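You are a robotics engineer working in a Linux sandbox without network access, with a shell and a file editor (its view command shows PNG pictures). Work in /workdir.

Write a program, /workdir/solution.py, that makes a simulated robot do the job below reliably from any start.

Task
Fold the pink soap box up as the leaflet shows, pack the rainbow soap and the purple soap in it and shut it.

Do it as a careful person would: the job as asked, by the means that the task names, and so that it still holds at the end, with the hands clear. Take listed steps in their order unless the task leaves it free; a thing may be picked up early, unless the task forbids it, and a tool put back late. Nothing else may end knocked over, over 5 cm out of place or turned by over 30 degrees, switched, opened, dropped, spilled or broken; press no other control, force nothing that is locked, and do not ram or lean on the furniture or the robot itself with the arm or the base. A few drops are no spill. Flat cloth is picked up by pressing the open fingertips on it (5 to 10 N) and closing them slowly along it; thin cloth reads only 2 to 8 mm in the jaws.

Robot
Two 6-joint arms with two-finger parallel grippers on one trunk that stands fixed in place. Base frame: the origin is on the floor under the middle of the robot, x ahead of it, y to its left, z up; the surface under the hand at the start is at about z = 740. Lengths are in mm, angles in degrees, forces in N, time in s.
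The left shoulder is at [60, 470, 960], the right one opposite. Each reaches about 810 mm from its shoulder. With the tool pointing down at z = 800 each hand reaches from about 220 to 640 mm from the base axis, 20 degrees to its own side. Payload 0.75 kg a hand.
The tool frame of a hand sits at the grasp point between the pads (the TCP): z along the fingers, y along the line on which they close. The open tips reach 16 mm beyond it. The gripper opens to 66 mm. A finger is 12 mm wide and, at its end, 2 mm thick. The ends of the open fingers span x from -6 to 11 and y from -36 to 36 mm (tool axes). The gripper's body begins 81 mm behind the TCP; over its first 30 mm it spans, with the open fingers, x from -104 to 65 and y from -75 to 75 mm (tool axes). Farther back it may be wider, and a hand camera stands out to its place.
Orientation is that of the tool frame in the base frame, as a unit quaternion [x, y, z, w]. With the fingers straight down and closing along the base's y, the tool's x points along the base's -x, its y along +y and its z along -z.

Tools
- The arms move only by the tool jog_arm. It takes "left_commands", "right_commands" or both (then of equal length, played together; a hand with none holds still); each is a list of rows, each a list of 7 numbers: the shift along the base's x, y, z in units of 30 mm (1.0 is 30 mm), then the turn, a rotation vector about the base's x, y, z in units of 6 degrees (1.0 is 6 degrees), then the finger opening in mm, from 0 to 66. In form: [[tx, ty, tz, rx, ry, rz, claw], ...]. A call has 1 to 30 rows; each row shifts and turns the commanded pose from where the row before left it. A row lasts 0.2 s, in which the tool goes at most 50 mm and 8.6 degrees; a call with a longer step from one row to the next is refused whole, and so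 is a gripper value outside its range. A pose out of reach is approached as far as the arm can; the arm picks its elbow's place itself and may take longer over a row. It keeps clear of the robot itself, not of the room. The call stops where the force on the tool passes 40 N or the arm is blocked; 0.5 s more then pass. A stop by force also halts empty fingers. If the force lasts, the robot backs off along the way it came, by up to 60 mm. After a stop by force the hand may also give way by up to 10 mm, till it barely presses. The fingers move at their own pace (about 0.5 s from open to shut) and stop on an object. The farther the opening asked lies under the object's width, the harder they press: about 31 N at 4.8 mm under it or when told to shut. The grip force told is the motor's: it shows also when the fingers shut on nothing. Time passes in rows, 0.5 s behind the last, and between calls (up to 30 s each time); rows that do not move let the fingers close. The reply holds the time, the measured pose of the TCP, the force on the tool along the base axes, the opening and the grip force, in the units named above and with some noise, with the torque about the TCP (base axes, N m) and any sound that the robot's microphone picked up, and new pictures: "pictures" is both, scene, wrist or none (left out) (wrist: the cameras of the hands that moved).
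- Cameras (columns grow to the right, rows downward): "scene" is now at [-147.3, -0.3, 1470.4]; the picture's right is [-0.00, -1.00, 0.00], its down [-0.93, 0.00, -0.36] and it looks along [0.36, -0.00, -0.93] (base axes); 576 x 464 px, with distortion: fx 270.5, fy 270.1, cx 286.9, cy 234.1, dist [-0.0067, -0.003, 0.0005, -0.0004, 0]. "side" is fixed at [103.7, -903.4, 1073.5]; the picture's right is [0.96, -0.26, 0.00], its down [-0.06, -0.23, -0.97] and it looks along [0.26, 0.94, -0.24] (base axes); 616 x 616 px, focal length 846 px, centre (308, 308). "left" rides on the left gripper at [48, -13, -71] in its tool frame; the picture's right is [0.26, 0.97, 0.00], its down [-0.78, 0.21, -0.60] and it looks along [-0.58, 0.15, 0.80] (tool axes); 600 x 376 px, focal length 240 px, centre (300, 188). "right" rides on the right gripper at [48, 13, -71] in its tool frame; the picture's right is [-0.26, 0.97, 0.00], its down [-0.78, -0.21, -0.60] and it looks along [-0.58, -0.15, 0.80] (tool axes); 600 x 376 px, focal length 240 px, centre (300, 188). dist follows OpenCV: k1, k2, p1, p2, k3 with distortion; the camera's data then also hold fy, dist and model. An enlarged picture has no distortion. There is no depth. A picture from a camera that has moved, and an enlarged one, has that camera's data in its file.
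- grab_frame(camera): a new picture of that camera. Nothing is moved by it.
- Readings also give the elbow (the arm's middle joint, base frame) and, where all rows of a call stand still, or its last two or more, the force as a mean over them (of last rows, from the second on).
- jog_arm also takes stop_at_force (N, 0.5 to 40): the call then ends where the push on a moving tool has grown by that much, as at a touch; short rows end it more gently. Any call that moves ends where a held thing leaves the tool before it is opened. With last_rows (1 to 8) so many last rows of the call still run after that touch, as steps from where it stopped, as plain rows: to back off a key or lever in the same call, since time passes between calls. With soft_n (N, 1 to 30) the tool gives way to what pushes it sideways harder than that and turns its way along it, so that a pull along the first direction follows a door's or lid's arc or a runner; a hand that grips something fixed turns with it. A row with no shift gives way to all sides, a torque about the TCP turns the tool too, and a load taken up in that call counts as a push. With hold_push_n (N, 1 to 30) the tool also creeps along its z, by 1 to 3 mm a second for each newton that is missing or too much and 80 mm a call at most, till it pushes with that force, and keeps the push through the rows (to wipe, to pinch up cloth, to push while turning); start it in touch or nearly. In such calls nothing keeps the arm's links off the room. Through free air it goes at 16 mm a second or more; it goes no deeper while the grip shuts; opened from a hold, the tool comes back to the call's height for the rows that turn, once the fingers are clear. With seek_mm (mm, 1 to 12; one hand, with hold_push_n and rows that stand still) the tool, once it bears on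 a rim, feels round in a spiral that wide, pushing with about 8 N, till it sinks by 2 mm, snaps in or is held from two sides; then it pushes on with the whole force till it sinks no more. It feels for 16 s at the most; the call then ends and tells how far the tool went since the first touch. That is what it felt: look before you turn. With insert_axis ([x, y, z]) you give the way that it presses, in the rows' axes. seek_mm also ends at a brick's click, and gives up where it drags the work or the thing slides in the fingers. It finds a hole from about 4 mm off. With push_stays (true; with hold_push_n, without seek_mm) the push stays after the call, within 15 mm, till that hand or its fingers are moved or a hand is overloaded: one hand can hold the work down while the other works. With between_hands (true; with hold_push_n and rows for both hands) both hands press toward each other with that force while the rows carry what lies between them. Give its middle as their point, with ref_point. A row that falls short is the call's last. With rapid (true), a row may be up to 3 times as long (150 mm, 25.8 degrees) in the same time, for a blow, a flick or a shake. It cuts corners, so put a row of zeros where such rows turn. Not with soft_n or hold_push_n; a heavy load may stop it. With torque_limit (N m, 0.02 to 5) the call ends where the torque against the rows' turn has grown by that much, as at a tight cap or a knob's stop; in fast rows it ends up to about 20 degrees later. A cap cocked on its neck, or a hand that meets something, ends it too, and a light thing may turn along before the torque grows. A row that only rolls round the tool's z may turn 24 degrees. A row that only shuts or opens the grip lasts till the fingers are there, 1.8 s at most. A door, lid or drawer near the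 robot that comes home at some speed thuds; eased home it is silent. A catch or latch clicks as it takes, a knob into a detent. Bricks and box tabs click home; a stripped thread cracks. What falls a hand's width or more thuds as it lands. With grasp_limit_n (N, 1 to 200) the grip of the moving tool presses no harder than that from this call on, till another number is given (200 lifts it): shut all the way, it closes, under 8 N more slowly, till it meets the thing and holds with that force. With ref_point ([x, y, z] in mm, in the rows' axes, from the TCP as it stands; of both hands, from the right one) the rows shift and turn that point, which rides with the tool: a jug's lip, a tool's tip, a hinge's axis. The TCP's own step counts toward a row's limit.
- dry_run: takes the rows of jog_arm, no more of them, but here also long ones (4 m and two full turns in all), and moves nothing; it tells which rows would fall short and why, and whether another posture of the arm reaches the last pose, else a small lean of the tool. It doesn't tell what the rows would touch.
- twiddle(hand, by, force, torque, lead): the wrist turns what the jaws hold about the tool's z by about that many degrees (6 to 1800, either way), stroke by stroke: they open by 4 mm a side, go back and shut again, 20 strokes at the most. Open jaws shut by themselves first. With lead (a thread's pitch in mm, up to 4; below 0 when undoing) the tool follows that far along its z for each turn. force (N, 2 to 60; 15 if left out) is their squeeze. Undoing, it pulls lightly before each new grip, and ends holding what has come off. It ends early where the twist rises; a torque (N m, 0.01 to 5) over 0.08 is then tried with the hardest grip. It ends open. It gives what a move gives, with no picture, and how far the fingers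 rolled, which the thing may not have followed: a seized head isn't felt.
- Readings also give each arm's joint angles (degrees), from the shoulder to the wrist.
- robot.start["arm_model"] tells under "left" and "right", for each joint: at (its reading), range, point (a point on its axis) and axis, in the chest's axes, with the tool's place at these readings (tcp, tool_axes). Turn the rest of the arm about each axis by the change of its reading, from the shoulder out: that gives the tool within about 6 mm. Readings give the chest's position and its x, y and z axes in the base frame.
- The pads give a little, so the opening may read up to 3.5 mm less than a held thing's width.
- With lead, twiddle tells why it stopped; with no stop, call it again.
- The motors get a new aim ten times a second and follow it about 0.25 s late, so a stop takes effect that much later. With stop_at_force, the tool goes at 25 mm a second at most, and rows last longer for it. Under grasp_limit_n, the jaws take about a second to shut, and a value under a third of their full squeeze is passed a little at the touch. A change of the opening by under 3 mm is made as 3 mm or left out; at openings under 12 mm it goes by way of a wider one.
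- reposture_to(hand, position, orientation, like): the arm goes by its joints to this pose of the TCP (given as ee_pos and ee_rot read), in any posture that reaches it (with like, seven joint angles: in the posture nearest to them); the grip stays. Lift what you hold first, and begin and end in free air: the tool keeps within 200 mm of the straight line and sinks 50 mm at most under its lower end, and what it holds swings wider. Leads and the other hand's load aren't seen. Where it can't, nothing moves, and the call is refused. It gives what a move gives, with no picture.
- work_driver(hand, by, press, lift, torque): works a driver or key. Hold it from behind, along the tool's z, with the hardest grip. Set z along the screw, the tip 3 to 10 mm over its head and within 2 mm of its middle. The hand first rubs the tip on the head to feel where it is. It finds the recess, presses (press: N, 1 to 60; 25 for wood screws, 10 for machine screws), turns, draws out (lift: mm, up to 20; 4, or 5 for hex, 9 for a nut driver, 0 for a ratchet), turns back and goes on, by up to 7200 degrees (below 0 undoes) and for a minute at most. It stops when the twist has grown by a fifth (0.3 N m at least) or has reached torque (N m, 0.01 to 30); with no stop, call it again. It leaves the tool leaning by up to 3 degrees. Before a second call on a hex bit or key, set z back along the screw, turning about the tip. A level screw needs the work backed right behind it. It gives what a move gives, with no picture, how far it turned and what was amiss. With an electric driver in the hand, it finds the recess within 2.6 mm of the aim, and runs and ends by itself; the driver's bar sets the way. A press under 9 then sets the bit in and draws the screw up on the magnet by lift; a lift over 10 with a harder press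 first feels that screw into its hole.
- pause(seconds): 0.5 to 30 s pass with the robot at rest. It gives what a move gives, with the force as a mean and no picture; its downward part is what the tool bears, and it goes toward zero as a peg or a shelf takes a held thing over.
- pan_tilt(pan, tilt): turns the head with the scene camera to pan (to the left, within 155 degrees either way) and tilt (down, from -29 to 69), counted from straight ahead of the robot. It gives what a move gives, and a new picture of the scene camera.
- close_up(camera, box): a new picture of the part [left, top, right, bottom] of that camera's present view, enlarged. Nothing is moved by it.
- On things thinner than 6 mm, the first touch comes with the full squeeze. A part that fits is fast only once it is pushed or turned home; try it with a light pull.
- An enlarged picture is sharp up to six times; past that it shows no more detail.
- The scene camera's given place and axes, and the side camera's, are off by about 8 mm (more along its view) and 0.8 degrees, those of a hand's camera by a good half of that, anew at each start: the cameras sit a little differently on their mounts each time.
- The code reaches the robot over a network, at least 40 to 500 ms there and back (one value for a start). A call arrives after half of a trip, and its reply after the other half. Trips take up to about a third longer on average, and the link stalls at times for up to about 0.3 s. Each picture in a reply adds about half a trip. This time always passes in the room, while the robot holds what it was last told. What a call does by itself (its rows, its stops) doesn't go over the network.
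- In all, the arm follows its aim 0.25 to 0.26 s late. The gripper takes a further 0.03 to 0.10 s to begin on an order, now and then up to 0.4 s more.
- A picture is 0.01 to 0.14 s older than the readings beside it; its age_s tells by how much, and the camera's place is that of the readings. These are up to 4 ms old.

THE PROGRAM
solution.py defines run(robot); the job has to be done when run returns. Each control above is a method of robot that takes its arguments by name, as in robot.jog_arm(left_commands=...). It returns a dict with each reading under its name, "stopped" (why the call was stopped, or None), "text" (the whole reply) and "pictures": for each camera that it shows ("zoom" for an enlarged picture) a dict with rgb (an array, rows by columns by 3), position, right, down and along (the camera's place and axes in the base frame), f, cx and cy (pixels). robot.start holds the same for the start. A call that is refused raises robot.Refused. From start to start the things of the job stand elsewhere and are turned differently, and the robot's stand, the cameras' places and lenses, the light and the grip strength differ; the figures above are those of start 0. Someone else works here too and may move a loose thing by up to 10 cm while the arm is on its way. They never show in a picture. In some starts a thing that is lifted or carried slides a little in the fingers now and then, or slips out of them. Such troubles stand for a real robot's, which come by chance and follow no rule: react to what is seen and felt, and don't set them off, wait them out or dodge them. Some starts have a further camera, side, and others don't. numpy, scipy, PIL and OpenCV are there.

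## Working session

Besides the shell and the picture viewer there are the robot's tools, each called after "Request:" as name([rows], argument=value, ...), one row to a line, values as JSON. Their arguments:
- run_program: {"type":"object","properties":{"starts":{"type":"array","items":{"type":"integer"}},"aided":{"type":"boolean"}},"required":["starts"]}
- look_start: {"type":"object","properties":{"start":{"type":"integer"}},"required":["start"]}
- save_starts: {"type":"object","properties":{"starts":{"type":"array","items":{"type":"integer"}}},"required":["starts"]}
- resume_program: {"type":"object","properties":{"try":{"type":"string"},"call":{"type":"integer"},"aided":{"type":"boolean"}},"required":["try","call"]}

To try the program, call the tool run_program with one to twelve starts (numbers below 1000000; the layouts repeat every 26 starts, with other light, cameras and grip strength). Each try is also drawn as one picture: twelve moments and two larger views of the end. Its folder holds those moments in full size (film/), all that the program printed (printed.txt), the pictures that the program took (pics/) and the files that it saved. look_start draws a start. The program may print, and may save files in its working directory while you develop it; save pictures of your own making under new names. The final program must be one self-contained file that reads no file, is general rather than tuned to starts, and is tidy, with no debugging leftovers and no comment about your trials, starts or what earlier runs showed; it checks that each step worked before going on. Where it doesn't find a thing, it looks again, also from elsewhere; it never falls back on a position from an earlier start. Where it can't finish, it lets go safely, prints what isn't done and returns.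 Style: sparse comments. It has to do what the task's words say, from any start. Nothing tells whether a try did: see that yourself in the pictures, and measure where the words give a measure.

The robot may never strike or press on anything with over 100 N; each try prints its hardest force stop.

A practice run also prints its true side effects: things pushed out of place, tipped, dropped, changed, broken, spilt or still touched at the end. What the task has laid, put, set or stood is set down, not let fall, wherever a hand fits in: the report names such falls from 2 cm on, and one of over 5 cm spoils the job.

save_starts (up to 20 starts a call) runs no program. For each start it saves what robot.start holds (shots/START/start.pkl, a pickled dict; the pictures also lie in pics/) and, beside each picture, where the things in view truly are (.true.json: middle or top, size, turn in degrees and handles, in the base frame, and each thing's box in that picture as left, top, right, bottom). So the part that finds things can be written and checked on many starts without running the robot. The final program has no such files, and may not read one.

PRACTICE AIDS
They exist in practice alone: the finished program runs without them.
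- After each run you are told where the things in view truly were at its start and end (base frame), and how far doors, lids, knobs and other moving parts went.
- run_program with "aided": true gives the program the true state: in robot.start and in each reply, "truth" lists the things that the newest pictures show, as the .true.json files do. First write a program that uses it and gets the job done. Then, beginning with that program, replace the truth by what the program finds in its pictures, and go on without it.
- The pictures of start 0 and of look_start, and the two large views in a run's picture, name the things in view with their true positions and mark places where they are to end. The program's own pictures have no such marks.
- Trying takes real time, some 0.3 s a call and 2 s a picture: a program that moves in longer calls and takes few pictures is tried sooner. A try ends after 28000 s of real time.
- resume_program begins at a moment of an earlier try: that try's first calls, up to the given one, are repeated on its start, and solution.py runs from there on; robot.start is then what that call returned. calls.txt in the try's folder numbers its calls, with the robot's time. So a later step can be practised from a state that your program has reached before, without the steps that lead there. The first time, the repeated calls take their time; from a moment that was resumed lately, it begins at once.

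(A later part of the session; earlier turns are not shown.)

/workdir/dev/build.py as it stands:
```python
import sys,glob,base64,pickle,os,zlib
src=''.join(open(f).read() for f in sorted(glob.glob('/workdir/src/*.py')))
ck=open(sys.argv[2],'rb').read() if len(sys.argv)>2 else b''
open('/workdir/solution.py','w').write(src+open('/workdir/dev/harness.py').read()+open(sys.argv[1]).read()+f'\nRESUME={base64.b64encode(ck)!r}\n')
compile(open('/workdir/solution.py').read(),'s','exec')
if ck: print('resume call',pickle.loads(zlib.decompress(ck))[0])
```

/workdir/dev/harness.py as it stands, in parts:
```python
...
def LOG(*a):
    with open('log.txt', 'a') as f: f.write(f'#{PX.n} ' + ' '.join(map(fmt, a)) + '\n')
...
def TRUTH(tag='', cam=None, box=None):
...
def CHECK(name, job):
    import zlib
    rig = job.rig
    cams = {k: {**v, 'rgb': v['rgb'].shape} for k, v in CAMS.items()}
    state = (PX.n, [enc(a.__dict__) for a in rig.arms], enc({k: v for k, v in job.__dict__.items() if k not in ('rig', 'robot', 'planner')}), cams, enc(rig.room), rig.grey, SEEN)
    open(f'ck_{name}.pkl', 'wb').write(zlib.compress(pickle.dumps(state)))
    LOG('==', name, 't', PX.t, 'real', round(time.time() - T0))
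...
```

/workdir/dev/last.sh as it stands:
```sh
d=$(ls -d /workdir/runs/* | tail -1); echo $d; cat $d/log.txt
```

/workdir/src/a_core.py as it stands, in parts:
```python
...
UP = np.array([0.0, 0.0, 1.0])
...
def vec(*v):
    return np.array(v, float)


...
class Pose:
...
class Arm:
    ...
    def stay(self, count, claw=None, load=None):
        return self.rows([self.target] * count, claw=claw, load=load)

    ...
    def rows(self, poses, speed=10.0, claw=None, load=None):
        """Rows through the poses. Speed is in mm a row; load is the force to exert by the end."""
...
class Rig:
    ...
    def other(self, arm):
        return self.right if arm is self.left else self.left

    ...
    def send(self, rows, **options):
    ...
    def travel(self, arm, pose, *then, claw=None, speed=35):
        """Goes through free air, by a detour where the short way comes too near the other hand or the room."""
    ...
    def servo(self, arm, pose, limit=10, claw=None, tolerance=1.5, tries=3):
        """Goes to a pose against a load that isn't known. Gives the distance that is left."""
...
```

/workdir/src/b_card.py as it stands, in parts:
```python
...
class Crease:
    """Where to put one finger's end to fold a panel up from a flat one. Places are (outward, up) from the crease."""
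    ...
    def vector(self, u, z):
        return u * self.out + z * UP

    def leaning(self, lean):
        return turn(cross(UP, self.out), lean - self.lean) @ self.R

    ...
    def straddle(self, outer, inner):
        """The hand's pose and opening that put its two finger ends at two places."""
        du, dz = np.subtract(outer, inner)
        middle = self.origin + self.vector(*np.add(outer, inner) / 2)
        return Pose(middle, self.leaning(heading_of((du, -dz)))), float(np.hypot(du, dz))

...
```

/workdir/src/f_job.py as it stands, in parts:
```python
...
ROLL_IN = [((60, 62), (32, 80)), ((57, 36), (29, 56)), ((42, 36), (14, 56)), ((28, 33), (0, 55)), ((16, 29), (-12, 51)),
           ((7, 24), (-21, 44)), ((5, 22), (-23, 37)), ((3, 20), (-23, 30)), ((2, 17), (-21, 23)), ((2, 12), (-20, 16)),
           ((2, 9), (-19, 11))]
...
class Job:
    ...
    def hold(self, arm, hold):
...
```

Request:
run_program(starts=[9,10,25,3], aided=true)

```text
start 9: the program ran to its end; ended at 548 s after 265 calls; force stops 0; side effects: none; picture: runs/064_start9/film.png
truly, at the start (base frame, mm): pink soap box middle [322.0, 53.0, 741.0], turned -87.0 degrees; rainbow soap middle [406.0, -261.0, 758.0], turned -165.0 degrees; pink soap box inside top [323.0, 53.0, 743.0], turned -87.0 degrees; purple soap middle [424.0, -355.0, 758.0], turned -172.0 degrees; soap board middle [415.0, -308.0, 743.0], turned -169.0 degrees; pink soap box right front ear middle [256.0, -54.0, 741.0], turned to 0.0 degrees (shut 90.0, open 0.0); pink soap box front wall middle [252.0, 50.0, 741.0], turned to -0.0 degrees (shut 90.0, open 0.0); pink soap box right side middle [326.0, -52.0, 741.0], turned to 0.0 degrees (shut 90.0, open 0.0); pink soap box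 wall top middle [231.0, 49.0, 741.0], turned to -0.0 degrees (shut 90.0, open 0.0); pink soap box inner wall middle [210.0, 48.0, 741.0], turned to -0.0 degrees (shut 90.0, open 0.0); pink soap box right back ear middle [395.0, -48.0, 741.0], turned to 0.0 degrees (shut 90.0, open 0.0); pink soap box back wall middle [391.0, 56.0, 741.0], turned to -0.0 degrees (shut 90.0, open 0.0); pink soap box left front ear middle [247.0, 154.0, 741.0], turned to 0.0 degrees (shut 90.0, open 0.0); pink soap box left side middle [317.0, 158.0, 741.0], turned to 0.0 degrees (shut 90.0, open 0.0); pink soap box right lid wing middle [462.0, -36.0, 741.0], turned to 0.0 degrees (shut 90.0, open 0.0); pink soap box lid middle [456.0, 59.0, 741.0], turned to -0.0 degrees (shut 90.0, open 0.0)
truly, at the end (base frame, mm): pink soap box middle [423.0, 64.0, 741.0], turned 179.0 degrees; rainbow soap middle [406.0, -261.0, 758.0], turned -165.0 degrees; pink soap box inside top [423.0, 62.0, 743.0], turned 179.0 degrees; purple soap middle [424.0, -355.0, 758.0], turned -172.0 degrees; pink soap box back wall middle [421.0, -6.0, 742.0], turned to 0.2 degrees (shut 90.0, open 0.0); pink soap box inner wall middle [424.0, 123.0, 787.0], turned to 35.3 degrees (shut 90.0, open 0.0); pink soap box right back ear middle [352.0, 16.0, 763.0], turned to 85.3 degrees (shut 90.0, open 0.0); pink soap box left back ear middle [491.0, 12.0, 763.0], turned to 84.9 degrees (shut 90.0, open 0.0); pink soap box wall top middle [425.0, 138.0, 773.0], turned to 56.8 degrees (shut 90.0, open 0.0); pink soap box lid middle [420.0, -70.0, 742.0], turned to 0.4 degrees (shut 90.0, open 0.0); pink soap box front wall middle [424.0, 127.0, 755.0], turned to 50.2 degrees (shut 90.0, open 0.0); pink soap box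 right side middle [333.0, 66.0, 759.0], turned to 80.0 degrees (shut 90.0, open 0.0); pink soap box left side middle [513.0, 62.0, 759.0], turned to 79.3 degrees (shut 90.0, open 0.0); pink soap box left front ear middle [492.0, 112.0, 763.0], turned to 85.2 degrees (shut 90.0, open 0.0); pink soap box right front ear middle [356.0, 116.0, 763.0], turned to 85.5 degrees (shut 90.0, open 0.0); pink soap box right lid wing middle [325.0, -70.0, 742.0], turned to 0.2 degrees (shut 90.0, open 0.0)
truly, parts that move: pink soap box right front ear turns from 90 (shut) to 0 (open) degrees: 0 at the start, -3.1 to 145.1 on the way, 85.5 at the end; pink soap box front wall turns from 90 (shut) to 0 (open) degrees: -0 at the start, -0.1 to 90.1 on the way, 50.2 at the end; pink soap box right side turns from 90 (shut) to 0 (open) degrees: 0 at the start, 0 to 135.7 on the way, 80 at the end; pink soap box wall top turns from 90 (shut) to 0 (open) degrees: -0 at the start, -0 to 97.4 on the way, 56.8 at the end; pink soap box inner wall turns from 90 (shut) to 0 (open) degrees: -0 at the start, -0 to 62.3 on the way, 35.3 at the end; pink soap box right back ear turns from 90 (shut) to 0 (open) degrees: 0 at the start, -3 to 145.3 on the way, 85.3 at the end; pink soap box back wall turns from 90 (shut) to 0 (open) degrees: -0 at the start, -0.6 to 4.9 on the way, 0.2 at the end; pink soap box left front ear turns from 90 (shut) to 0 (open) degrees: 0 at the start, -1 to 145 on the way, 85.2 at the end
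QUIT ['measuring', 'right side', 'left side']

start 10: the program ran to its end; ended at 528 s after 250 calls; force stops 0; side effects: none; picture: runs/064_start10/film.png
truly, at the start (base frame, mm): pink soap box middle [328.0, 167.0, 741.0], turned -147.0 degrees; rainbow soap middle [294.0, -324.0, 758.0], turned -20.0 degrees; pink soap box inside top [329.0, 166.0, 743.0], turned -147.0 degrees; purple soap middle [334.0, -236.0, 758.0], turned -27.0 degrees; pink soap box left side middle [416.0, 224.0, 741.0], turned to 0.0 degrees (shut 90.0, open 0.0); pink soap box back wall middle [366.0, 109.0, 741.0], turned to -0.0 degrees (shut 90.0, open 0.0); pink soap box left back ear middle [453.0, 166.0, 741.0], turned to 0.0 degrees (shut 90.0, open 0.0); pink soap box front wall middle [290.0, 226.0, 741.0], turned to -0.0 degrees (shut 90.0, open 0.0); pink soap box left front ear middle [377.0, 283.0, 741.0], turned to 0.0 degrees (shut 90.0, open 0.0); pink soap box wall top middle [278.0, 244.0, 741.0], turned to -0.0 degrees (shut 90.0, open 0.0); pink soap box left lid wing middle [481.0, 104.0, 741.0], turned to 0.0 degrees (shut 90.0, open 0.0); pink soap box lid middle [400.0, 55.0, 741.0], turned to -0.0 degrees (shut 90.0, open 0.0); pink soap box inner wall middle [267.0, 262.0, 741.0], turned to -0.0 degrees (shut 90.0, open 0.0); soap board middle [314.0, -280.0, 743.0], turned -24.0 degrees; pink soap box right side middle [240.0, 111.0, 741.0], turned to 0.0 degrees (shut 90.0, open 0.0); pink soap box right back ear middle [277.0, 53.0, 741.0], turned to 0.0 degrees (shut 90.0, open 0.0)
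truly, at the end (base frame, mm): pink soap box middle [426.0, 68.0, 742.0], turned 179.0 degrees; rainbow soap middle [294.0, -324.0, 758.0], turned -20.0 degrees; pink soap box inside top [426.0, 66.0, 743.0], turned 179.0 degrees; purple soap middle [334.0, -236.0, 758.0], turned -27.0 degrees; pink soap box back wall middle [424.0, -2.0, 742.0], turned to -0.0 degrees (shut 90.0, open 0.0); pink soap box lid middle [423.0, -67.0, 742.0], turned to 0.1 degrees (shut 90.0, open 0.0); pink soap box inner wall middle [428.0, 122.0, 782.0], turned to 67.6 degrees (shut 90.0, open 0.0); pink soap box left back ear middle [494.0, 16.0, 762.0], turned to 84.1 degrees (shut 90.0, open 0.0); pink soap box right back ear middle [355.0, 20.0, 763.0], turned to 85.1 degrees (shut 90.0, open 0.0); pink soap box wall top middle [428.0, 140.0, 774.0], turned to 43.8 degrees (shut 90.0, open 0.0); pink soap box front wall middle [428.0, 130.0, 756.0], turned to 54.1 degrees (shut 90.0, open 0.0); pink soap box left front ear middle [495.0, 116.0, 763.0], turned to 85.0 degrees (shut 90.0, open 0.0); pink soap box right front ear middle [359.0, 119.0, 764.0], turned to 85.6 degrees (shut 90.0, open 0.0); pink soap box left lid wing middle [517.0, -71.0, 742.0], turned to 0.3 degrees (shut 90.0, open 0.0); pink soap box left side middle [516.0, 65.0, 759.0], turned to 80.4 degrees (shut 90.0, open 0.0); pink soap box right lid wing middle [328.0, -66.0, 742.0], turned to 0.0 degrees (shut 90.0, open 0.0)
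truly, parts that move: pink soap box left side turns from 90 (shut) to 0 (open) degrees: 0 at the start, 0 to 136.4 on the way, 80.4 at the end; pink soap box back wall turns from 90 (shut) to 0 (open) degrees: -0 at the start, -4.1 to 6.5 on the way, -0 at the end; pink soap box left back ear turns from 90 (shut) to 0 (open) degrees: 0 at the start, -4.4 to 142.9 on the way, 84.1 at the end; pink soap box front wall turns from 90 (shut) to 0 (open) degrees: -0 at the start, -0.1 to 93.9 on the way, 54.1 at the end; pink soap box left front ear turns from 90 (shut) to 0 (open) degrees: 0 at the start, -4.5 to 144.2 on the way, 85 at the end; pink soap box wall top turns from 90 (shut) to 0 (open) degrees: -0 at the start, -0 to 78.3 on the way, 43.8 at the end; pink soap box left lid wing turns from 90 (shut) to 0 (open) degrees: 0 at the start, 0 to 0.3 on the way, 0.3 at the end; pink soap box lid turns from 90 (shut) to 0 (open) degrees: -0 at the start, -0.2 to 3.4 on the way, 0.1 at the end
QUIT ['measuring', 'left side', 'right side']

start 25: the program ran to its end; ended at 670 s after 265 calls; force stops 0; side effects: none; picture: runs/064_start25/film.png
truly, at the start (base frame, mm): pink soap box middle [376.0, 97.0, 741.0], turned -7.0 degrees; rainbow soap middle [499.0, -362.0, 758.0], turned 3.0 degrees; pink soap box inside top [376.0, 98.0, 743.0], turned -7.0 degrees; purple soap middle [500.0, -266.0, 758.0], turned -4.0 degrees; soap board middle [500.0, -314.0, 743.0], turned -1.0 degrees; pink soap box front wall middle [367.0, 27.0, 741.0], turned to -0.0 degrees (shut 90.0, open 0.0); pink soap box wall top middle [365.0, 6.0, 741.0], turned to -0.0 degrees (shut 90.0, open 0.0); pink soap box inner wall middle [362.0, -15.0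, 741.0], turned to -0.0 degrees (shut 90.0, open 0.0); pink soap box left front ear middle [264.0, 39.0, 741.0], turned to 0.0 degrees (shut 90.0, open 0.0); pink soap box left side middle [272.0, 109.0, 741.0], turned to 0.0 degrees (shut 90.0, open 0.0); pink soap box right front ear middle [471.0, 14.0, 741.0], turned to 0.0 degrees (shut 90.0, open 0.0); pink soap box back wall middle [384.0, 166.0, 741.0], turned to -0.0 degrees (shut 90.0, open 0.0); pink soap box right side middle [480.0, 84.0, 741.0], turned to 0.0 degrees (shut 90.0, open 0.0); pink soap box left back ear middle [280.0, 177.0, 741.0], turned to 0.0 degrees (shut 90.0, open 0.0); pink soap box right back ear middle [487.0, 152.0, 741.0], turned to 0.0 degrees (shut 90.0, open 0.0); pink soap box lid middle [392.0, 230.0, 741.0], turned to -0.0 degrees (shut 90.0, open 0.0)
truly, at the end (base frame, mm): pink soap box middle [459.0, 21.0, 742.0], turned 130.0 degrees; rainbow soap middle [499.0, -362.0, 758.0], turned 3.0 degrees; pink soap box inside top [458.0, 20.0, 743.0], turned 130.0 degrees; purple soap middle [500.0, -266.0, 758.0], turned -4.0 degrees; pink soap box right side middle [403.0, 88.0, 760.0], turned to 89.4 degrees (shut 90.0, open 0.0); pink soap box right back ear middle [378.0, 40.0, 760.0], turned to 85.7 degrees (shut 90.0, open 0.0); pink soap box right front ear middle [455.0, 102.0, 760.0], turned to 89.4 degrees (shut 90.0, open 0.0); pink soap box wall top middle [496.0, 52.0, 778.0], turned to 79.9 degrees (shut 90.0, open 0.0); pink soap box inner wall middle [493.0, 50.0, 761.0], turned to 98.8 degrees (shut 90.0, open 0.0); pink soap box front wall middle [499.0, 55.0, 760.0], turned to 89.2 degrees (shut 90.0, open 0.0); pink soap box back wall middle [405.0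, -23.0, 742.0], turned to -0.1 degrees (shut 90.0, open 0.0); pink soap box right lid wing middle [293.0, 7.0, 742.0], turned to 0.1 degrees (shut 90.0, open 0.0); pink soap box left front ear middle [538.0, 2.0, 760.0], turned to 89.4 degrees (shut 90.0, open 0.0); pink soap box left back ear middle [463.0, -62.0, 760.0], turned to 85.3 degrees (shut 90.0, open 0.0); pink soap box lid middle [356.0, -64.0, 742.0], turned to 0.2 degrees (shut 90.0, open 0.0); pink soap box left side middle [515.0, -46.0, 760.0], turned to 88.1 degrees (shut 90.0, open 0.0)
truly, parts that move: pink soap box front wall turns from 90 (shut) to 0 (open) degrees: -0 at the start, -0 to 94.3 on the way, 89.2 at the end; pink soap box wall top turns from 90 (shut) to 0 (open) degrees: -0 at the start, -0 to 98.4 on the way, 79.9 at the end; pink soap box inner wall turns from 90 (shut) to 0 (open) degrees: -0 at the start, -0 to 110.1 on the way, 98.8 at the end; pink soap box left front ear turns from 90 (shut) to 0 (open) degrees: 0 at the start, 0 to 146.6 on the way, 89.4 at the end; pink soap box left side turns from 90 (shut) to 0 (open) degrees: 0 at the start, -0.1 to 126.5 on the way, 88.1 at the end; pink soap box right front ear turns from 90 (shut) to 0 (open) degrees: 0 at the start, -2.7 to 145 on the way, 89.4 at the end; pink soap box back wall turns from 90 (shut) to 0 (open) degrees: -0 at the start, -0.1 to 2.2 on the way, -0.1 at the end; pink soap box right side turns from 90 (shut) to 0 (open) degrees: 0 at the start, 0 to 135.6 on the way, 89.4 at the end
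QUIT ['measuring', 'left side', 'right side', 'front wall']

start 3: the program ran to its end; ended at 630 s after 265 calls; force stops 0; side effects: soap box back is still touched; picture: runs/064_start3/film.png
truly, at the start (base frame, mm): pink soap box middle [391.0, 170.0, 741.0], turned -180.0 degrees; rainbow soap middle [380.0, -108.0, 758.0], turned -169.0 degrees; pink soap box inside top [391.0, 168.0, 743.0], turned -180.0 degrees; purple soap middle [391.0, -204.0, 758.0], turned -176.0 degrees; soap board middle [386.0, -156.0, 743.0], turned -173.0 degrees; pink soap box lid flap middle [391.0, -24.0, 741.0], turned to 0.0 degrees (shut 90.0, open 0.0); pink soap box front wall middle [391.0, 240.0, 741.0], turned to -0.0 degrees (shut 90.0, open 0.0); pink soap box wall top middle [391.0, 261.0, 741.0], turned to -0.0 degrees (shut 90.0, open 0.0); pink soap box inner wall middle [391.0, 282.0, 741.0], turned to -0.0 degrees (shut 90.0, open 0.0); pink soap box right side middle [286.0, 170.0, 741.0], turned to 0.0 degrees (shut 90.0, open 0.0); pink soap box right front ear middle [286.0, 240.0, 741.0], turned to 0.0 degrees (shut 90.0, open 0.0); pink soap box back wall middle [391.0, 100.0, 741.0], turned to -0.0 degrees (shut 90.0, open 0.0); pink soap box right lid wing middle [296.0, 33.0, 741.0], turned to 0.0 degrees (shut 90.0, open 0.0); pink soap box right back ear middle [286.0, 101.0, 741.0], turned to 0.0 degrees (shut 90.0, open 0.0); pink soap box left side middle [495.0, 170.0, 741.0], turned to 0.0 degrees (shut 90.0, open 0.0); pink soap box left front ear middle [495.0, 240.0, 741.0], turned to 0.0 degrees (shut 90.0, open 0.0)
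truly, at the end (base frame, mm): pink soap box middle [397.0, 152.0, 742.0], turned 129.0 degrees; rainbow soap middle [380.0, -108.0, 758.0], turned -169.0 degrees; pink soap box inside top [395.0, 151.0, 743.0], turned 129.0 degrees; purple soap middle [391.0, -204.0, 758.0], turned -176.0 degrees; pink soap box back wall middle [343.0, 108.0, 742.0], turned to -0.0 degrees (shut 90.0, open 0.0); pink soap box lid middle [293.0, 67.0, 742.0], turned to 0.3 degrees (shut 90.0, open 0.0); pink soap box wall top middle [443.0, 190.0, 773.0], turned to 150.8 degrees (shut 90.0, open 0.0); pink soap box right back ear middle [311.0, 178.0, 766.0], turned to 84.8 degrees (shut 90.0, open 0.0); pink soap box left back ear middle [406.0, 61.0, 766.0], turned to 83.5 degrees (shut 90.0, open 0.0); pink soap box front wall middle [441.0, 189.0, 759.0], turned to 71.2 degrees (shut 90.0, open 0.0); pink soap box inner wall middle [432.0, 181.0, 758.0], turned to 4.1 degrees (shut 90.0, open 0.0); pink soap box right lid wing middle [231.0, 138.0, 742.0], turned to 0.0 degrees (shut 90.0, open 0.0); pink soap box left lid wing middle [351.0, -8.0, 742.0], turned to 0.1 degrees (shut 90.0, open 0.0); pink soap box right side middle [337.0, 224.0, 758.0], turned to 66.5 degrees (shut 90.0, open 0.0); pink soap box lid flap middle [247.0, 28.0, 742.0], turned to 0.1 degrees (shut 90.0, open 0.0); pink soap box left front ear middle [473.0, 104.0, 762.0], turned to 155.3 degrees (shut 90.0, open 0.0)
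truly, parts that move: pink soap box lid flap turns from 90 (shut) to 0 (open) degrees: 0 at the start, 0 to 0.1 on the way, 0.1 at the end; pink soap box front wall turns from 90 (shut) to 0 (open) degrees: -0 at the start, -0 to 108.8 on the way, 71.2 at the end; pink soap box wall top turns from 90 (shut) to 0 (open) degrees: -0 at the start, -0 to 160.6 on the way, 150.8 at the end; pink soap box inner wall turns from 90 (shut) to 0 (open) degrees: -0 at the start, -7.4 to 13.9 on the way, 4.1 at the end; pink soap box right side turns from 90 (shut) to 0 (open) degrees: 0 at the start, 0 to 140.1 on the way, 66.5 at the end; pink soap box right front ear turns from 90 (shut) to 0 (open) degrees: 0 at the start, -12.5 to 169.8 on the way, 156.2 at the end; pink soap box back wall turns from 90 (shut) to 0 (open) degrees: -0 at the start, -0.4 to 7.5 on the way, -0 at the end; pink soap box right lid wing turns from 90 (shut) to 0 (open) degrees: 0 at the start, 0 to 0.1 on the way, 0 at the end
QUIT ['measuring', 'left side', 'right side']
```

```bash
cd /workdir; for s in 9 10 25 3; do echo == $s; sed -n '/do front/,$p' runs/064_start$s/log.txt | grep -v "find_box\|soap " | cut -c1-190; done
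```

```text
== 9
#143 do front wall [ 418.8   77.5 -179.6] 0.07 left [[-90 [0.0 47.0 -90.0 36.0 0.60]] [-90 [0.0 68.0 -90.0 36.0 0.60]]]
#146 locate left [[69 1.00] [69 0.99]] [-0.6  6.4 -0.6] {} |  err [ 4.2 -2.1 -1.2]
#149 locate left [[73 1.00] [73 1.00]] [ 0.1  0.3 -1.3] {} |  err [ 4.4 -0.7 -1.4]
#152 pressed [-3.1 -1.8] | 
#160 pried [-12.4  29.9] 32.1 |  {IW:13.1 WT:14.8 FW:14.3} at [415.  84. 180.   0.]
#165 raised {WT:0.20 IW:0.10 FW:0.10}
#174 curled [-22.1  43.2] | 
#177 locate left [[98 1.00] [98 1.00]] [ 1.6 -3.2 -1.6] {front wall:-1.7 wall top:2.8} |  err [ 5.  -2.9 -0.9]
#180 pressed [-1.4 -1.8] | 
#188 pried [-12.9  31.2] 32.1 |  {IW:13.8 WT:32.9 FW:7.9}
#193 raised {IW:8.1 WT:29.0 FW:13.0}
#205 curled [-26.2  45.2] |  {IW:18.3 WT:74.1 FW:77.1 LFE:88.2 RFE:91.2 LS:81.5 RS:80.8} at [416.  82. 179.   0.]
#208 locate left [[183 0.97] [156 0.96]] [ 0.7 -1.9 -2.2] {front wall:43.3 wall top:42.7} |  {IW:6.7 WT:41.6 FW:43.0 LS:79.3 LFE:85.4 RFE:85.4} err [ 4.7 -2.9 -0.6]
#208 == curled t 486 real 558
#214 [[57 36] [29 56]] 0.63 -0.74 -1.8 [0.43 1] | 
#216 [[42 36] [14 56]] 0.04 0.63 -1.8 [1.2 0] |  {WT:45.9 FW:57.4}
#218 [[28 33] [0 55]] 0.30 0.49 -0.11 [1.2 0] |  {WT:54.9 IW:8.2 FW:66.7}
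#221 [[16 29] [-12 51]] -0.63 0.42 0.19 [2.1 1] |  {WT:62.1 IW:9.5 FW:76.6}
#223 [[7 24] [-21 44]] -0.54 1.2 1.4 [2.1 0] |  {WT:66.4 IW:11.9 FW:85.7 LFE:94.8 RFE:94.7 RS:79.7}
#227 [[5 22] [-23 37]] 1.4 0.84 0.84 [7.1 2] |  {WT:78.8 IW:22.1 FW:81.8 LFE:90.3 RFE:90.2 LS:84.7 RS:84.7}
#229 [[3 20] [-23 30]] 1.9 -0.11 0.34 [8.3 0] |  {WT:91.0 IW:26.1 FW:82.9 LFE:89.0 RFE:89.0 LS:89.6 RS:89.6}
#231 STOP stopped in row 2 (left hand): the held thing left the tool; the commanded pose is now the measured one
#232 STOP stopped in row 1 (left hand): the held thing left the tool; the commanded pose is now the measured one
#232 [[2 17] [-21 23]] -0.35 0.59 0.53 [0.0 1] |  {WT:95.6 BW:2.9 IW:39.4 FW:87.1} at [417.  83. 178.   3.]
#236 STOP stopped in row 1 (left hand): the held thing left the tool; the commanded pose is now the measured one
#236 [[2 12] [-20 16]] -1.4 4.7 0.04 [16.4 2] |  {WT:97.4 BW:0.30 IW:41.7} at [418.  81. 178.   0.]
#239 STOP stopped in row 3 (left hand): the held thing left the tool; the commanded pose is now the measured one
#240 [[2 9] [-19 11]] -2.3 6.5 0.70 [0.0 2] |  {IW:48.6 FW:88.1} at [420.  80. 178.   0.]
#242 rock -7 0 16.3 0 |  {IW:59.8 BW:4.9} at [422.  79. 178.   5.]
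#244 rock -6 7 16.0 0 |  {WT:96.2 BW:1.4} at [421.  79. 179.   2.]
#246 rock -5 14 15.4 0 |  {WT:95.3 BW:-0.20 IW:61.7} at [420.  81. 179.   1.]
#248 rock -4 7 15.4 0 |  {BW:2.9} at [423.  82. 178.   3.]
#250 rock -3.5 0 15.0 0 | 
#252 rock -3.5 10 14.4 0 |  {BW:-0.60} at [421.  82. 179.   0.]
#254 rock -3.5 0 14.4 0 |  {BW:1.8} at [423.  81. 178.   2.]
#256 rock -3.5 10 13.8 0 |  {BW:-0.60} at [422.  81. 179.   0.]
#258 rock -3.5 0 13.8 0 |  {BW:0.90}
#260 rock -3.5 10 13.1 0 | 
#262 rock -3.5 0 13.1 0 |  at [423.  79. 178.   0.]
#264 TROUBLE the tabs didn't click |  {IW:35.3 WT:56.8 FW:50.2 RS:80.0 LS:79.3 LFE:85.2 RFE:85.5} at [423.  64. 179.   0.]
#265 end t 548 real 658
== 10
#150 do front wall [420.8  79.9 179.8] 0.07 left [[-90 [0.0 47.0 -90.0 36.0 0.60]] [-90 [0.0 68.0 -90.0 36.0 0.60]]]
#153 locate left [[76 1.00] [76 1.00]] [-1.3  0.1 -0.3] {} |  err [-2.4  4.  -0.9]
#156 locate left [[77 1.00] [76 1.00]] [-0.2 -0.1 -0.3] {} |  err [-2.6  4.  -0.9]
#159 pressed [-3.2  0.9] | 
#167 pried [-12.2  30.7] 32.1 |  {IW:13.5 WT:15.9 FW:12.1} at [422.  74. 179.   0.]
#172 raised {IW:9.2 WT:12.7 FW:9.9}
#185 curled [-26.  47.] |  {IW:14.3 WT:61.2 FW:93.0 RFE:107 LFE:109 RS:80.2}
#188 locate left [[172 0.97] [170 0.97]] [ 1.9 -5.3 -0.8] {front wall:52.6 wall top:30.1} |  {IW:1.5 WT:33.0 FW:52.8 RS:77.8 RFE:85.6 LFE:85.0} err [-0.7  1.7  0.3]
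#188 == curled t 457 real 521
#194 [[57 36] [29 56]] -1.2 0.66 -0.81 [1.9 1] | 
#197 [[42 36] [14 56]] -0.39 -0.48 -1.0 [1.1 1] |  {WT:34.2 FW:67.1}
#199 [[28 33] [0 55]] -0.13 1.7 0.49 [0.24 0] |  {FW:81.3 LFE:87.3 RFE:87.0}
#201 [[16 29] [-12 51]] -0.13 1.0 0.69 [2.1 0] |  {WT:42.5 IW:2.7 FW:91.7 LFE:97.2 RFE:98.6}
#205 [[7 24] [-21 44]] -1.4 2.1 -1.6 [13.6 2] |  {WT:58.4 IW:12.8 FW:93.7 LFE:112 RFE:108 LS:79.3 RS:79.0}
#209 [[5 22] [-23 37]] -1.5 5.1 0.54 [14.8 2] |  {WT:56.4 IW:34.6 LFE:110 LS:80.4 RS:80.3}
#213 [[3 20] [-23 30]] -1.9 10.2 0.04 [24.0 2] |  {WT:58.3 IW:37.8 FW:92.7 LS:82.4 RS:82.0}
#217 [[2 17] [-21 23]] -2.8 14.9 1.2 [28.8 2] |  {IW:47.6 FW:91.6 LFE:107 RFE:105 LS:84.6 RS:83.9}
#219 STOP stopped in row 6 (left hand): the held thing left the tool; the commanded pose is now the measured one
#221 [[2 12] [-20 16]] -1.7 2.7 0.74 [11.1 2] |  {IW:75.3 WT:76.2 FW:87.1 LFE:89.1 RFE:89.1 LS:86.9 RS:86.9} at [422.  72. 178.   1.]
#224 STOP stopped in row 2 (left hand): the held thing left the tool; the commanded pose is now the measured one
#225 [[2 9] [-19 11]] -3.1 5.0 0.70 [0.0 2] |  {IW:78.8 BW:1.7} at [425.  71. 178.   2.]
#227 rock -7 0 12.2 0 |  {IW:100 FW:88.9 WT:72.3 BW:5.5} at [426.  66. 178.   6.]
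#229 rock -6 7 10.5 0 |  {IW:109 WT:69.6 BW:-0.10 LID:2.0} at [424.  67. 179.   2.]
#231 rock -5 14 12.4 0 |  {WT:66.3 BW:-2.6} at [423.  68. 179.   0.]
#233 rock -4 7 10.7 0 |  {WT:69.3 BW:-1.3 LID:3.4} at [425.  68. 178.   2.]
#235 rock -3.5 0 8.8 0 |  {FW:89.9 WT:70.4 BW:0.40} at [426.  67. 178.   4.]
#237 rock -3.5 10 10.1 0 |  {IW:112 WT:67.3 BW:-3.7 LID:2.1} at [424.  69. 179.   1.]
#239 rock -3.5 0 8.6 0 |  {WT:68.3 BW:-0.50} at [426.  68. 178.   3.]
#241 rock -3.5 10 9.9 0 |  {IW:114 WT:66.0 BW:-4.1} at [424.  69. 179.   2.]
#243 rock -3.5 0 8.6 0 |  {IW:113 WT:67.1 BW:-0.30} at [426.  67. 178.   2.]
#245 rock -3.5 10 9.9 0 |  {IW:115 WT:64.8 BW:-3.3 LID:0.90} at [424.  68. 179.   2.]
#247 rock -3.5 0 8.6 0 |  {WT:66.2 BW:-0.40} at [426.  66. 178.   2.]
#249 TROUBLE the tabs didn't click |  {IW:67.6 WT:43.8 FW:54.1 LFE:85.0 RFE:85.6 LS:80.4} at [426.  68. 179.   0.]
#250 end t 528 real 632
== 25
#167 do front wall [420.3  79.  179.5] 0.07 left [[-90 [0.0 47.0 -90.0 36.0 0.60]] [-90 [0.0 68.0 -90.0 36.0 0.60]]]
#169 locate left [[52 1.00] [52 1.00]] [2.4 2.3 0.8] {} |  err [ 1.7  0.3 -0.8]
#172 locate left [[51 0.99] [51 1.00]] [-0.3  0.1  1.1] {} |  err [ 1.4  0.4 -0.8]
#175 pressed [-2.2 -0.5] | 
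#183 pried [-14.5  33.8] 32.1 |  {IW:13.8 WT:29.0 FW:10.8}
#188 raised {IW:8.6 WT:27.2 FW:12.6}
#200 curled [-27.4  46.3] |  {IW:13.0 WT:70.9 FW:84.2 LFE:105 RFE:98.3 LS:78.2 RS:80.4} at [422.  79. 179.   0.]
#203 locate left [[174 0.98] [175 0.98]] [ 3.3 -3.4 -1.6] {front wall:47.7 wall top:36.0} |  {IW:1.4 WT:39.6 FW:47.8 LS:74.4 LFE:86.5 RFE:86.0} err [ 3.7 -1.1 -0.5]
#203 == curled t 556 real 619
#209 [[57 36] [29 56]] -1.2 0.13 -1.5 [0.97 1] |  {FW:48.8}
#211 [[42 36] [14 56]] 0.67 0.02 -1.5 [1.1 0] |  {WT:42.2 FW:61.6}
#213 [[28 33] [0 55]] 0.19 0.74 0.09 [0.94 0] |  {WT:46.5 FW:75.3}
#215 [[16 29] [-12 51]] -0.05 1.2 0.09 [1.1 0] |  {WT:52.5 IW:2.7 FW:84.9 LFE:91.9 RFE:88.7}
#219 [[7 24] [-21 44]] -2.3 2.6 -0.11 [7.6 2] |  {WT:55.4 IW:12.9 FW:93.8 LFE:108 RFE:113 LS:77.9 RS:79.2}
#223 [[5 22] [-23 37]] -0.50 2.4 0.04 [14.7 2] |  {WT:67.1 IW:22.7 FW:92.5 LFE:111 RFE:110 LS:83.0 RS:83.0}
#227 [[3 20] [-23 30]] -1.3 7.8 0.14 [22.5 2] |  {WT:71.4 IW:24.7 LS:86.0 RS:85.9}
#231 [[2 17] [-21 23]] -3.4 12.8 1.0 [26.9 2] |  {WT:74.0 IW:28.2 LS:88.6 RS:88.1}
#235 [[2 12] [-20 16]] -2.1 -3.3 0.44 [30.0 2] |  {FW:90.8 IW:53.4 WT:98.4 LFE:92.2 RFE:92.7 LS:90.5 RS:91.3}
#238 [[2 9] [-19 11]] -1.7 0.12 0.20 [5.2 1] |  {IW:56.1 FW:89.2 LFE:89.4 RFE:89.5}
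#240 rock -7 0 19.6 0 |  {IW:58.4 WT:97.5 FW:88.1 BW:2.2} at [423.  78. 178.   2.]
#242 rock -6 7 11.5 0 |  {IW:101 WT:71.9 BW:0.70 LS:89.2 RS:89.9}
#244 rock -5 14 12.2 0 |  {FW:89.3 IW:107 WT:67.7} at [423.  78. 178.   0.]
#246 rock -4 7 10.1 0 |  {WT:71.0}
#248 rock -3.5 0 8.4 0 |  {WT:72.2 LS:88.2}
#250 rock -3.5 10 10.5 0 |  {IW:110 WT:68.4}
#252 TEXT [heard: click, click]
#252 rock -3.5 0 8.4 2 |  {IW:100 WT:80.5}
#255 locate left [[24 1.00] [17 1.00]] [-3.8  0.1 -0.3] {} |  {IW:98.8} err [-1.1  0.  -0.3]
#257 == front_wall t 638 real 732
#257 plan left lid wing here 1.6 there [460.  20. 130.] 0.07 0.17 best 0.03
#257 slide [left right side 1 0] [[422 78.0 178] [460 20.0 130]] 7
#260 locate left [[134 0.91] [138 0.95]] [ 1.1 -2.2 -0.5] {} |  err [-0.1 -3.2 -0.2]
#261 carry 1.8
#264 locate left [[144 0.65] [146 0.66]] [0. 0. 0.] {} |  err [ 1. -1. -0.] at [459.  21. 130.   0.]
#264 TROUBLE the box isn't where it was expected | 
#265 end t 669 real 769
== 3
#165 do front wall [399.6 162.4 130. ] 0.34 left [[-90 [0.0 47.0 -90.0 36.0 0.60]] [-90 [0.0 68.0 -90.0 36.0 0.60]]]
#167 locate left [[63 1.00] [63 1.00]] [ 0.4 -1.9  0.2] {} |  err [5.  1.4 0.1]
#171 locate left [[64 1.00] [64 1.00]] [ 0.1 -0.9 -0.2] {} |  err [5.1 0.5 0.1]
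#174 pressed [-2.3  1.3] | 
#182 pried [-14.   34.1] 32.1 |  {IW:13.9 WT:26.5 FW:12.2}
#187 raised {IW:7.9 BW:1.3 WT:22.9}
#202 curled [-26.6  44.9] |  {WT:56.2 FW:102 LFE:139 RFE:139 LS:69.1 RS:69.6} at [393. 157. 130.   0.]
#205 locate left [[134 0.98] [136 0.97]] [-2.6 -0.8  0.7] {front wall:61.3 wall top:25.6} |  {IW:1.5 WT:30.2 FW:58.6 LFE:85.7 RFE:85.6} err [4.5 1.7 0.8]
#205 == curled t 552 real 611
#211 [[57 36] [29 56]] -0.93 0.50 -1.4 [1.6 1] |  {BW:0.0} at [394. 159. 131.   0.]
#213 [[42 36] [14 56]] 1.1 -0.27 -1.6 [0.68 0] |  {FW:66.5}
#215 [[28 33] [0 55]] 1.3 -0.12 0.09 [0.68 0] |  {FW:82.8 RFE:86.5}
#217 [[16 29] [-12 51]] 0.72 0.92 0.09 [1.2 0] |  {WT:33.0 FW:94.8 LFE:105 RFE:105}
#220 [[7 24] [-21 44]] -1.3 -0.31 1.5 [5.8 1] |  {WT:51.3 FW:104 IW:4.5 LFE:139 RFE:142 LS:67.6}
#224 [[5 22] [-23 37]] -3.3 -0.64 1.6 [9.3 2] |  {WT:69.3 FW:109 IW:6.1 LFE:157 RFE:157 LS:63.9 RS:63.9}
#228 [[3 20] [-23 30]] 3.2 -0.86 0.94 [6.1 2] |  {WT:108 FW:97.7 LFE:165 RFE:165}
#232 [[2 17] [-21 23]] -0.02 0.25 0.83 [9.0 2] |  {WT:122 FW:102 LFE:168 RFE:169 RS:66.5}
#236 [[2 12] [-20 16]] -2.1 0.98 1.3 [16.2 2] |  {WT:129 FW:96.8 IW:4.7 LFE:167 RFE:167}
#238 STOP stopped in row 2 (left hand): the held thing left the tool; the commanded pose is now the measured one
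#240 [[2 9] [-19 11]] 1.2 6.1 -1.6 [7.3 2] |  {WT:140 FW:85.7 LFE:162 RFE:163}
#242 rock -7 0 18.5 0 |  {WT:144 FW:83.6 IW:2.4 BW:4.3 LFE:162} at [396. 156. 129.   4.]
#244 rock -6 7 16.2 0 |  {WT:148 FW:78.7 BW:2.7 LFE:159 RFE:160}
#246 rock -5 14 13.2 0 |  {WT:153 FW:72.3 LFE:155 RFE:156}
#248 rock -4 7 13.9 0 |  {WT:156 IW:-1.3 BW:5.0}
#250 rock -3.5 0 14.9 0 |  {WT:157 IW:-2.8 BW:7.5} at [397. 154. 129.   7.]
#252 rock -3.5 10 13.0 0 |  {BW:2.6} at [397. 154. 129.   3.]
#254 rock -3.5 0 14.5 0 |  {WT:159 IW:-4.9 BW:6.1} at [397. 154. 129.   6.]
#256 rock -3.5 10 12.2 0 |  {BW:2.0} at [397. 154. 129.   2.]
#258 rock -3.5 0 13.7 0 |  {WT:160 BW:5.1 IW:-6.7} at [397. 153. 129.   5.]
#260 rock -3.5 10 11.3 0 |  {BW:1.4} at [397. 153. 130.   1.]
#262 rock -3.5 0 12.8 0 |  {BW:4.3} at [397. 152. 129.   4.]
#264 TROUBLE the tabs didn't click |  {BW:-0.0 WT:151 FW:71.2 IW:4.1} at [397. 152. 129.   0.]
#265 end t 630 real 732
```

```bash
cd /workdir; cat > dev/x20.py <<'E'
STRICT=True
def state(job, arm, crease, tag):
    d = arm.pose.p - crease.origin
    LOG(tag, 'u,z', vec(d @ crease.out, d[2]), 'lean', float(np.degrees(np.arcsin(-arm.pose.R[:, 2] @ crease.out))), 'w', arm.width); TRUTH('', arm.name)
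def setup(job):
    name, ways = job.ways
    arm = getattr(job.rig, name)
    job.hold(job.rig.other(arm), ways[1][1])
    return arm, Crease(job.box, 'front wall', ways[1][0], 30, length=76.3)
def experiment(job):
    rig = job.rig
    arm, crease = setup(job)
    pose, opening = crease.straddle(*ROLL_IN[0])
    rig.travel(arm, pose, claw=opening)
    for k, places in enumerate(ROLL_IN[1:]):
        pose, opening = crease.straddle(*places)
        rig.servo(arm, pose, 12, opening, 2, 3)
        if k > 4: state(job, arm, crease, places)
    CHECK('rolled', job)
    clicks = 0
    for middle, lean, claw in ((-9, 0, 24), (-8, 0, 0), (-6, 8, 0), (-5, 16, 0), (-4, 5, 0), (-3.5, -8, 0), (-3.5, 10, 0), (-3.5, -10, 0), (-3.5, 10, 0), (-3.5, -10, 0)):
        pose = Pose(crease.origin + crease.vector(middle, 8.5), crease.leaning(lean))
        with suppress(Slipped):
            clicks += rig.send({arm: arm.rows([pose], 3, claw=claw, load=-14 * UP) + arm.stay(2)})["text"].count("click")
        state(job, arm, crease, (middle, lean, clicks))
        if clicks >= 2: break
E
python3 dev/build.py dev/x20.py runs/064_start9/ck_curled.pkl
```

```text
resume call 208
```

Request:
resume_program(try="064_start9", call=208, aided=true)

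```text
start 9: the program ran to its end; ended at 529 s after 39 calls; force stops 0; side effects: soap box front is still touched; soap box inner is still touched; picture: runs/065_start9/film.png
truly, at the start (base frame, mm): pink soap box middle [322.0, 53.0, 741.0], turned -87.0 degrees; rainbow soap middle [406.0, -261.0, 758.0], turned -165.0 degrees; pink soap box inside top [323.0, 53.0, 743.0], turned -87.0 degrees; purple soap middle [424.0, -355.0, 758.0], turned -172.0 degrees; soap board middle [415.0, -308.0, 743.0], turned -169.0 degrees; pink soap box right front ear middle [256.0, -54.0, 741.0], turned to 0.0 degrees (shut 90.0, open 0.0); pink soap box front wall middle [252.0, 50.0, 741.0], turned to -0.0 degrees (shut 90.0, open 0.0); pink soap box right side middle [326.0, -52.0, 741.0], turned to 0.0 degrees (shut 90.0, open 0.0); pink soap box wall top middle [231.0, 49.0, 741.0], turned to -0.0 degrees (shut 90.0, open 0.0); pink soap box inner wall middle [210.0, 48.0, 741.0], turned to -0.0 degrees (shut 90.0, open 0.0); pink soap box right back ear middle [395.0, -48.0, 741.0], turned to 0.0 degrees (shut 90.0, open 0.0); pink soap box back wall middle [391.0, 56.0, 741.0], turned to -0.0 degrees (shut 90.0, open 0.0); pink soap box left front ear middle [247.0, 154.0, 741.0], turned to 0.0 degrees (shut 90.0, open 0.0); pink soap box left side middle [317.0, 158.0, 741.0], turned to 0.0 degrees (shut 90.0, open 0.0); pink soap box right lid wing middle [462.0, -36.0, 741.0], turned to 0.0 degrees (shut 90.0, open 0.0); pink soap box lid middle [456.0, 59.0, 741.0], turned to -0.0 degrees (shut 90.0, open 0.0)
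truly, at the end (base frame, mm): pink soap box middle [417.0, 84.0, 744.0], turned 180.0 degrees; rainbow soap middle [406.0, -261.0, 758.0], turned -165.0 degrees; pink soap box inside top [417.0, 83.0, 745.0], turned 180.0 degrees; purple soap middle [424.0, -355.0, 758.0], turned -172.0 degrees; pink soap box inner wall middle [418.0, 130.0, 761.0], turned to 99.9 degrees (shut 90.0, open 0.0); pink soap box front wall middle [418.0, 137.0, 760.0], turned to 89.4 degrees (shut 90.0, open 0.0); pink soap box wall top middle [418.0, 134.0, 778.0], turned to 80.8 degrees (shut 90.0, open 0.0); pink soap box back wall middle [417.0, 14.0, 746.0], turned to -2.4 degrees (shut 90.0, open 0.0); pink soap box lid middle [417.0, -50.0, 746.0], turned to 0.8 degrees (shut 90.0, open 0.0); pink soap box left front ear middle [483.0, 133.0, 760.0], turned to 89.4 degrees (shut 90.0, open 0.0); pink soap box right front ear middle [353.0, 134.0, 760.0], turned to 89.4 degrees (shut 90.0, open 0.0); pink soap box left back ear middle [484.0, 35.0, 764.0], turned to 84.8 degrees (shut 90.0, open 0.0); pink soap box right back ear middle [351.0, 35.0, 764.0], turned to 85.2 degrees (shut 90.0, open 0.0); pink soap box left side middle [505.0, 84.0, 762.0], turned to 87.8 degrees (shut 90.0, open 0.0); pink soap box right side middle [330.0, 85.0, 762.0], turned to 87.8 degrees (shut 90.0, open 0.0); pink soap box left lid wing middle [511.0, -53.0, 746.0], turned to 0.1 degrees (shut 90.0, open 0.0)
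truly, parts that move: pink soap box right front ear turns from 90 (shut) to 0 (open) degrees: 0 at the start, -3.1 to 145.1 on the way, 89.4 at the end; pink soap box front wall turns from 90 (shut) to 0 (open) degrees: -0 at the start, -0.1 to 89.9 on the way, 89.4 at the end; pink soap box right side turns from 90 (shut) to 0 (open) degrees: 0 at the start, 0 to 135.7 on the way, 87.8 at the end; pink soap box wall top turns from 90 (shut) to 0 (open) degrees: -0 at the start, -0 to 98 on the way, 80.8 at the end; pink soap box inner wall turns from 90 (shut) to 0 (open) degrees: -0 at the start, -0 to 110.3 on the way, 99.9 at the end; pink soap box right back ear turns from 90 (shut) to 0 (open) degrees: 0 at the start, -3 to 145.3 on the way, 85.2 at the end; pink soap box back wall turns from 90 (shut) to 0 (open) degrees: -0 at the start, -9.3 to 4.6 on the way, -2.4 at the end; pink soap box left front ear turns from 90 (shut) to 0 (open) degrees: 0 at the start, -1 to 145 on the way, 89.4 at the end
```

```bash
cd /workdir; sh dev/last.sh | cut -c1-200
```

```text
/workdir/runs/065_start9
#222 [[5 22] [-23 37]] u,z [-10.1  31. ] lean 28.3 w 32.0 |  {WT:77.4 IW:18.8 FW:85.2 LFE:102 RFE:100 LS:84.5 RS:84.5}
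#225 [[3 20] [-23 30]] u,z [-9.2 25.1] lean 20.8 w 28.8 |  {WT:92.3 IW:21.0 LFE:98.8 RFE:96.8 LS:92.2 RS:91.7}
#227 STOP stopped in row 2 (left hand): the held thing left the tool; the commanded pose is now the measured one
#228 STOP stopped in row 1 (left hand): the held thing left the tool; the commanded pose is now the measured one
#228 [[2 17] [-21 23]] u,z [-9.5 19.6] lean 14.5 w 24.3 |  {WT:95.6 IW:41.3 FW:87.2 BW:2.7 LFE:89.3 RFE:89.3 LS:89.6 RS:89.6} at [417.  83. 178.   3.]
#231 STOP stopped in row 4 (left hand): the held thing left the tool; the commanded pose is now the measured one
#232 [[2 12] [-20 16]] u,z [-11.6  18.9] lean 10.8 w 22.1 |  {WT:97.3 IW:43.8 BW:-0.0} at [417.  81. 178.   0.]
#234 STOP stopped in row 2 (left hand): the held thing left the tool; the commanded pose is now the measured one
#236 [[2 9] [-19 11]] u,z [-10.9  15.9] lean 6.2 w 21.8 |  {IW:51.9}
#237 == rolled t 518 real 40
#238 [-9 0 0] u,z [-8.8  9.5] lean -0.06 w 22.4 |  {IW:55.6} at [418.  83. 179.   0.]
#240 [-8 0 0] u,z [-5.1  9.6] lean -0.12 w 8.3 |  {IW:109 FW:89.9 WT:70.9 LS:87.5 RS:87.5} at [419.  81. 179.   1.]
#242 [-6 8 0] u,z [-3.6  8.2] lean 7.6 w 9.0 |  {WT:70.0 BW:-3.6 LID:2.5}
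#244 [-5 16 0] u,z [-2.3  8.5] lean 15.8 w 10.9 |  {IW:110 WT:67.3 BW:-9.3 LID:3.5} at [417.  84. 180.   4.]
#246 TEXT [heard: click, click]
#246 [-4 5 2] u,z [-1.2  8.8] lean 4.5 w 8.3 |  {IW:99.9 WT:80.7 BW:-2.4 LID:0.80} at [417.  84. 180.   2.]
#247 end t 528 real 56
```

```bash
cd /workdir; python3 dev/build.py dev/x20.py runs/064_start10/ck_curled.pkl
```

```text
resume call 188
```

Request:
resume_program(try="064_start10", call=188, aided=true)

```text
start 10: the program ran to its end; ended at 525 s after 52 calls; force stops 0; side effects: soap box is still touched; soap box front is still touched; soap box inner is still touched; picture: runs/066_start10/film.png
truly, at the start (base frame, mm): pink soap box middle [328.0, 167.0, 741.0], turned -147.0 degrees; rainbow soap middle [294.0, -324.0, 758.0], turned -20.0 degrees; pink soap box inside top [329.0, 166.0, 743.0], turned -147.0 degrees; purple soap middle [334.0, -236.0, 758.0], turned -27.0 degrees; pink soap box left side middle [416.0, 224.0, 741.0], turned to 0.0 degrees (shut 90.0, open 0.0); pink soap box back wall middle [366.0, 109.0, 741.0], turned to -0.0 degrees (shut 90.0, open 0.0); pink soap box left back ear middle [453.0, 166.0, 741.0], turned to 0.0 degrees (shut 90.0, open 0.0); pink soap box front wall middle [290.0, 226.0, 741.0], turned to -0.0 degrees (shut 90.0, open 0.0); pink soap box left front ear middle [377.0, 283.0, 741.0], turned to 0.0 degrees (shut 90.0, open 0.0); pink soap box wall top middle [278.0, 244.0, 741.0], turned to -0.0 degrees (shut 90.0, open 0.0); pink soap box left lid wing middle [481.0, 104.0, 741.0], turned to 0.0 degrees (shut 90.0, open 0.0); pink soap box lid middle [400.0, 55.0, 741.0], turned to -0.0 degrees (shut 90.0, open 0.0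); pink soap box inner wall middle [267.0, 262.0, 741.0], turned to -0.0 degrees (shut 90.0, open 0.0); soap board middle [314.0, -280.0, 743.0], turned -24.0 degrees; pink soap box right side middle [240.0, 111.0, 741.0], turned to 0.0 degrees (shut 90.0, open 0.0); pink soap box right back ear middle [277.0, 53.0, 741.0], turned to 0.0 degrees (shut 90.0, open 0.0)
truly, at the end (base frame, mm): pink soap box middle [423.0, 70.0, 744.0], turned 178.0 degrees; rainbow soap middle [294.0, -324.0, 758.0], turned -20.0 degrees; pink soap box inside top [423.0, 69.0, 745.0], turned 178.0 degrees; purple soap middle [334.0, -236.0, 758.0], turned -27.0 degrees; pink soap box inner wall middle [425.0, 115.0, 767.0], turned to 116.3 degrees (shut 90.0, open 0.0); pink soap box front wall middle [425.0, 121.0, 764.0], turned to 90.7 degrees (shut 90.0, open 0.0); pink soap box wall top middle [425.0, 117.0, 783.0], turned to 63.3 degrees (shut 90.0, open 0.0); pink soap box back wall middle [421.0, 1.0, 741.0], turned to 2.3 degrees (shut 90.0, open 0.0); pink soap box lid middle [419.0, -64.0, 742.0], turned to 0.6 degrees (shut 90.0, open 0.0); pink soap box left front ear middle [490.0, 116.0, 764.0], turned to 89.9 degrees (shut 90.0, open 0.0); pink soap box right front ear middle [359.0, 120.0, 764.0], turned to 89.9 degrees (shut 90.0, open 0.0); pink soap box left back ear middle [489.0, 17.0, 760.0], turned to 84.0 degrees (shut 90.0, open 0.0); pink soap box right back ear middle [355.0, 22.0, 760.0], turned to 85.1 degrees (shut 90.0, open 0.0); pink soap box left side middle [511.0, 67.0, 762.0], turned to 87.0 degrees (shut 90.0, open 0.0); pink soap box right side middle [336.0, 72.0, 762.0], turned to 87.0 degrees (shut 90.0, open 0.0); pink soap box left lid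 wing middle [514.0, -69.0, 742.0], turned to 0.1 degrees (shut 90.0, open 0.0)
truly, parts that move: pink soap box left side turns from 90 (shut) to 0 (open) degrees: 0 at the start, 0 to 136.4 on the way, 87 at the end; pink soap box back wall turns from 90 (shut) to 0 (open) degrees: -0 at the start, -6.5 to 6.6 on the way, 2.3 at the end; pink soap box left back ear turns from 90 (shut) to 0 (open) degrees: 0 at the start, -4.4 to 142.9 on the way, 84 at the end; pink soap box front wall turns from 90 (shut) to 0 (open) degrees: -0 at the start, -0.1 to 93.9 on the way, 90.7 at the end; pink soap box left front ear turns from 90 (shut) to 0 (open) degrees: 0 at the start, -4.5 to 144.2 on the way, 89.9 at the end; pink soap box wall top turns from 90 (shut) to 0 (open) degrees: -0 at the start, -0 to 67.1 on the way, 63.3 at the end; pink soap box left lid wing turns from 90 (shut) to 0 (open) degrees: 0 at the start, 0 to 0.1 on the way, 0.1 at the end; pink soap box lid turns from 90 (shut) to 0 (open) degrees: -0 at the start, -0.2 to 3.8 on the way, 0.6 at the end
```

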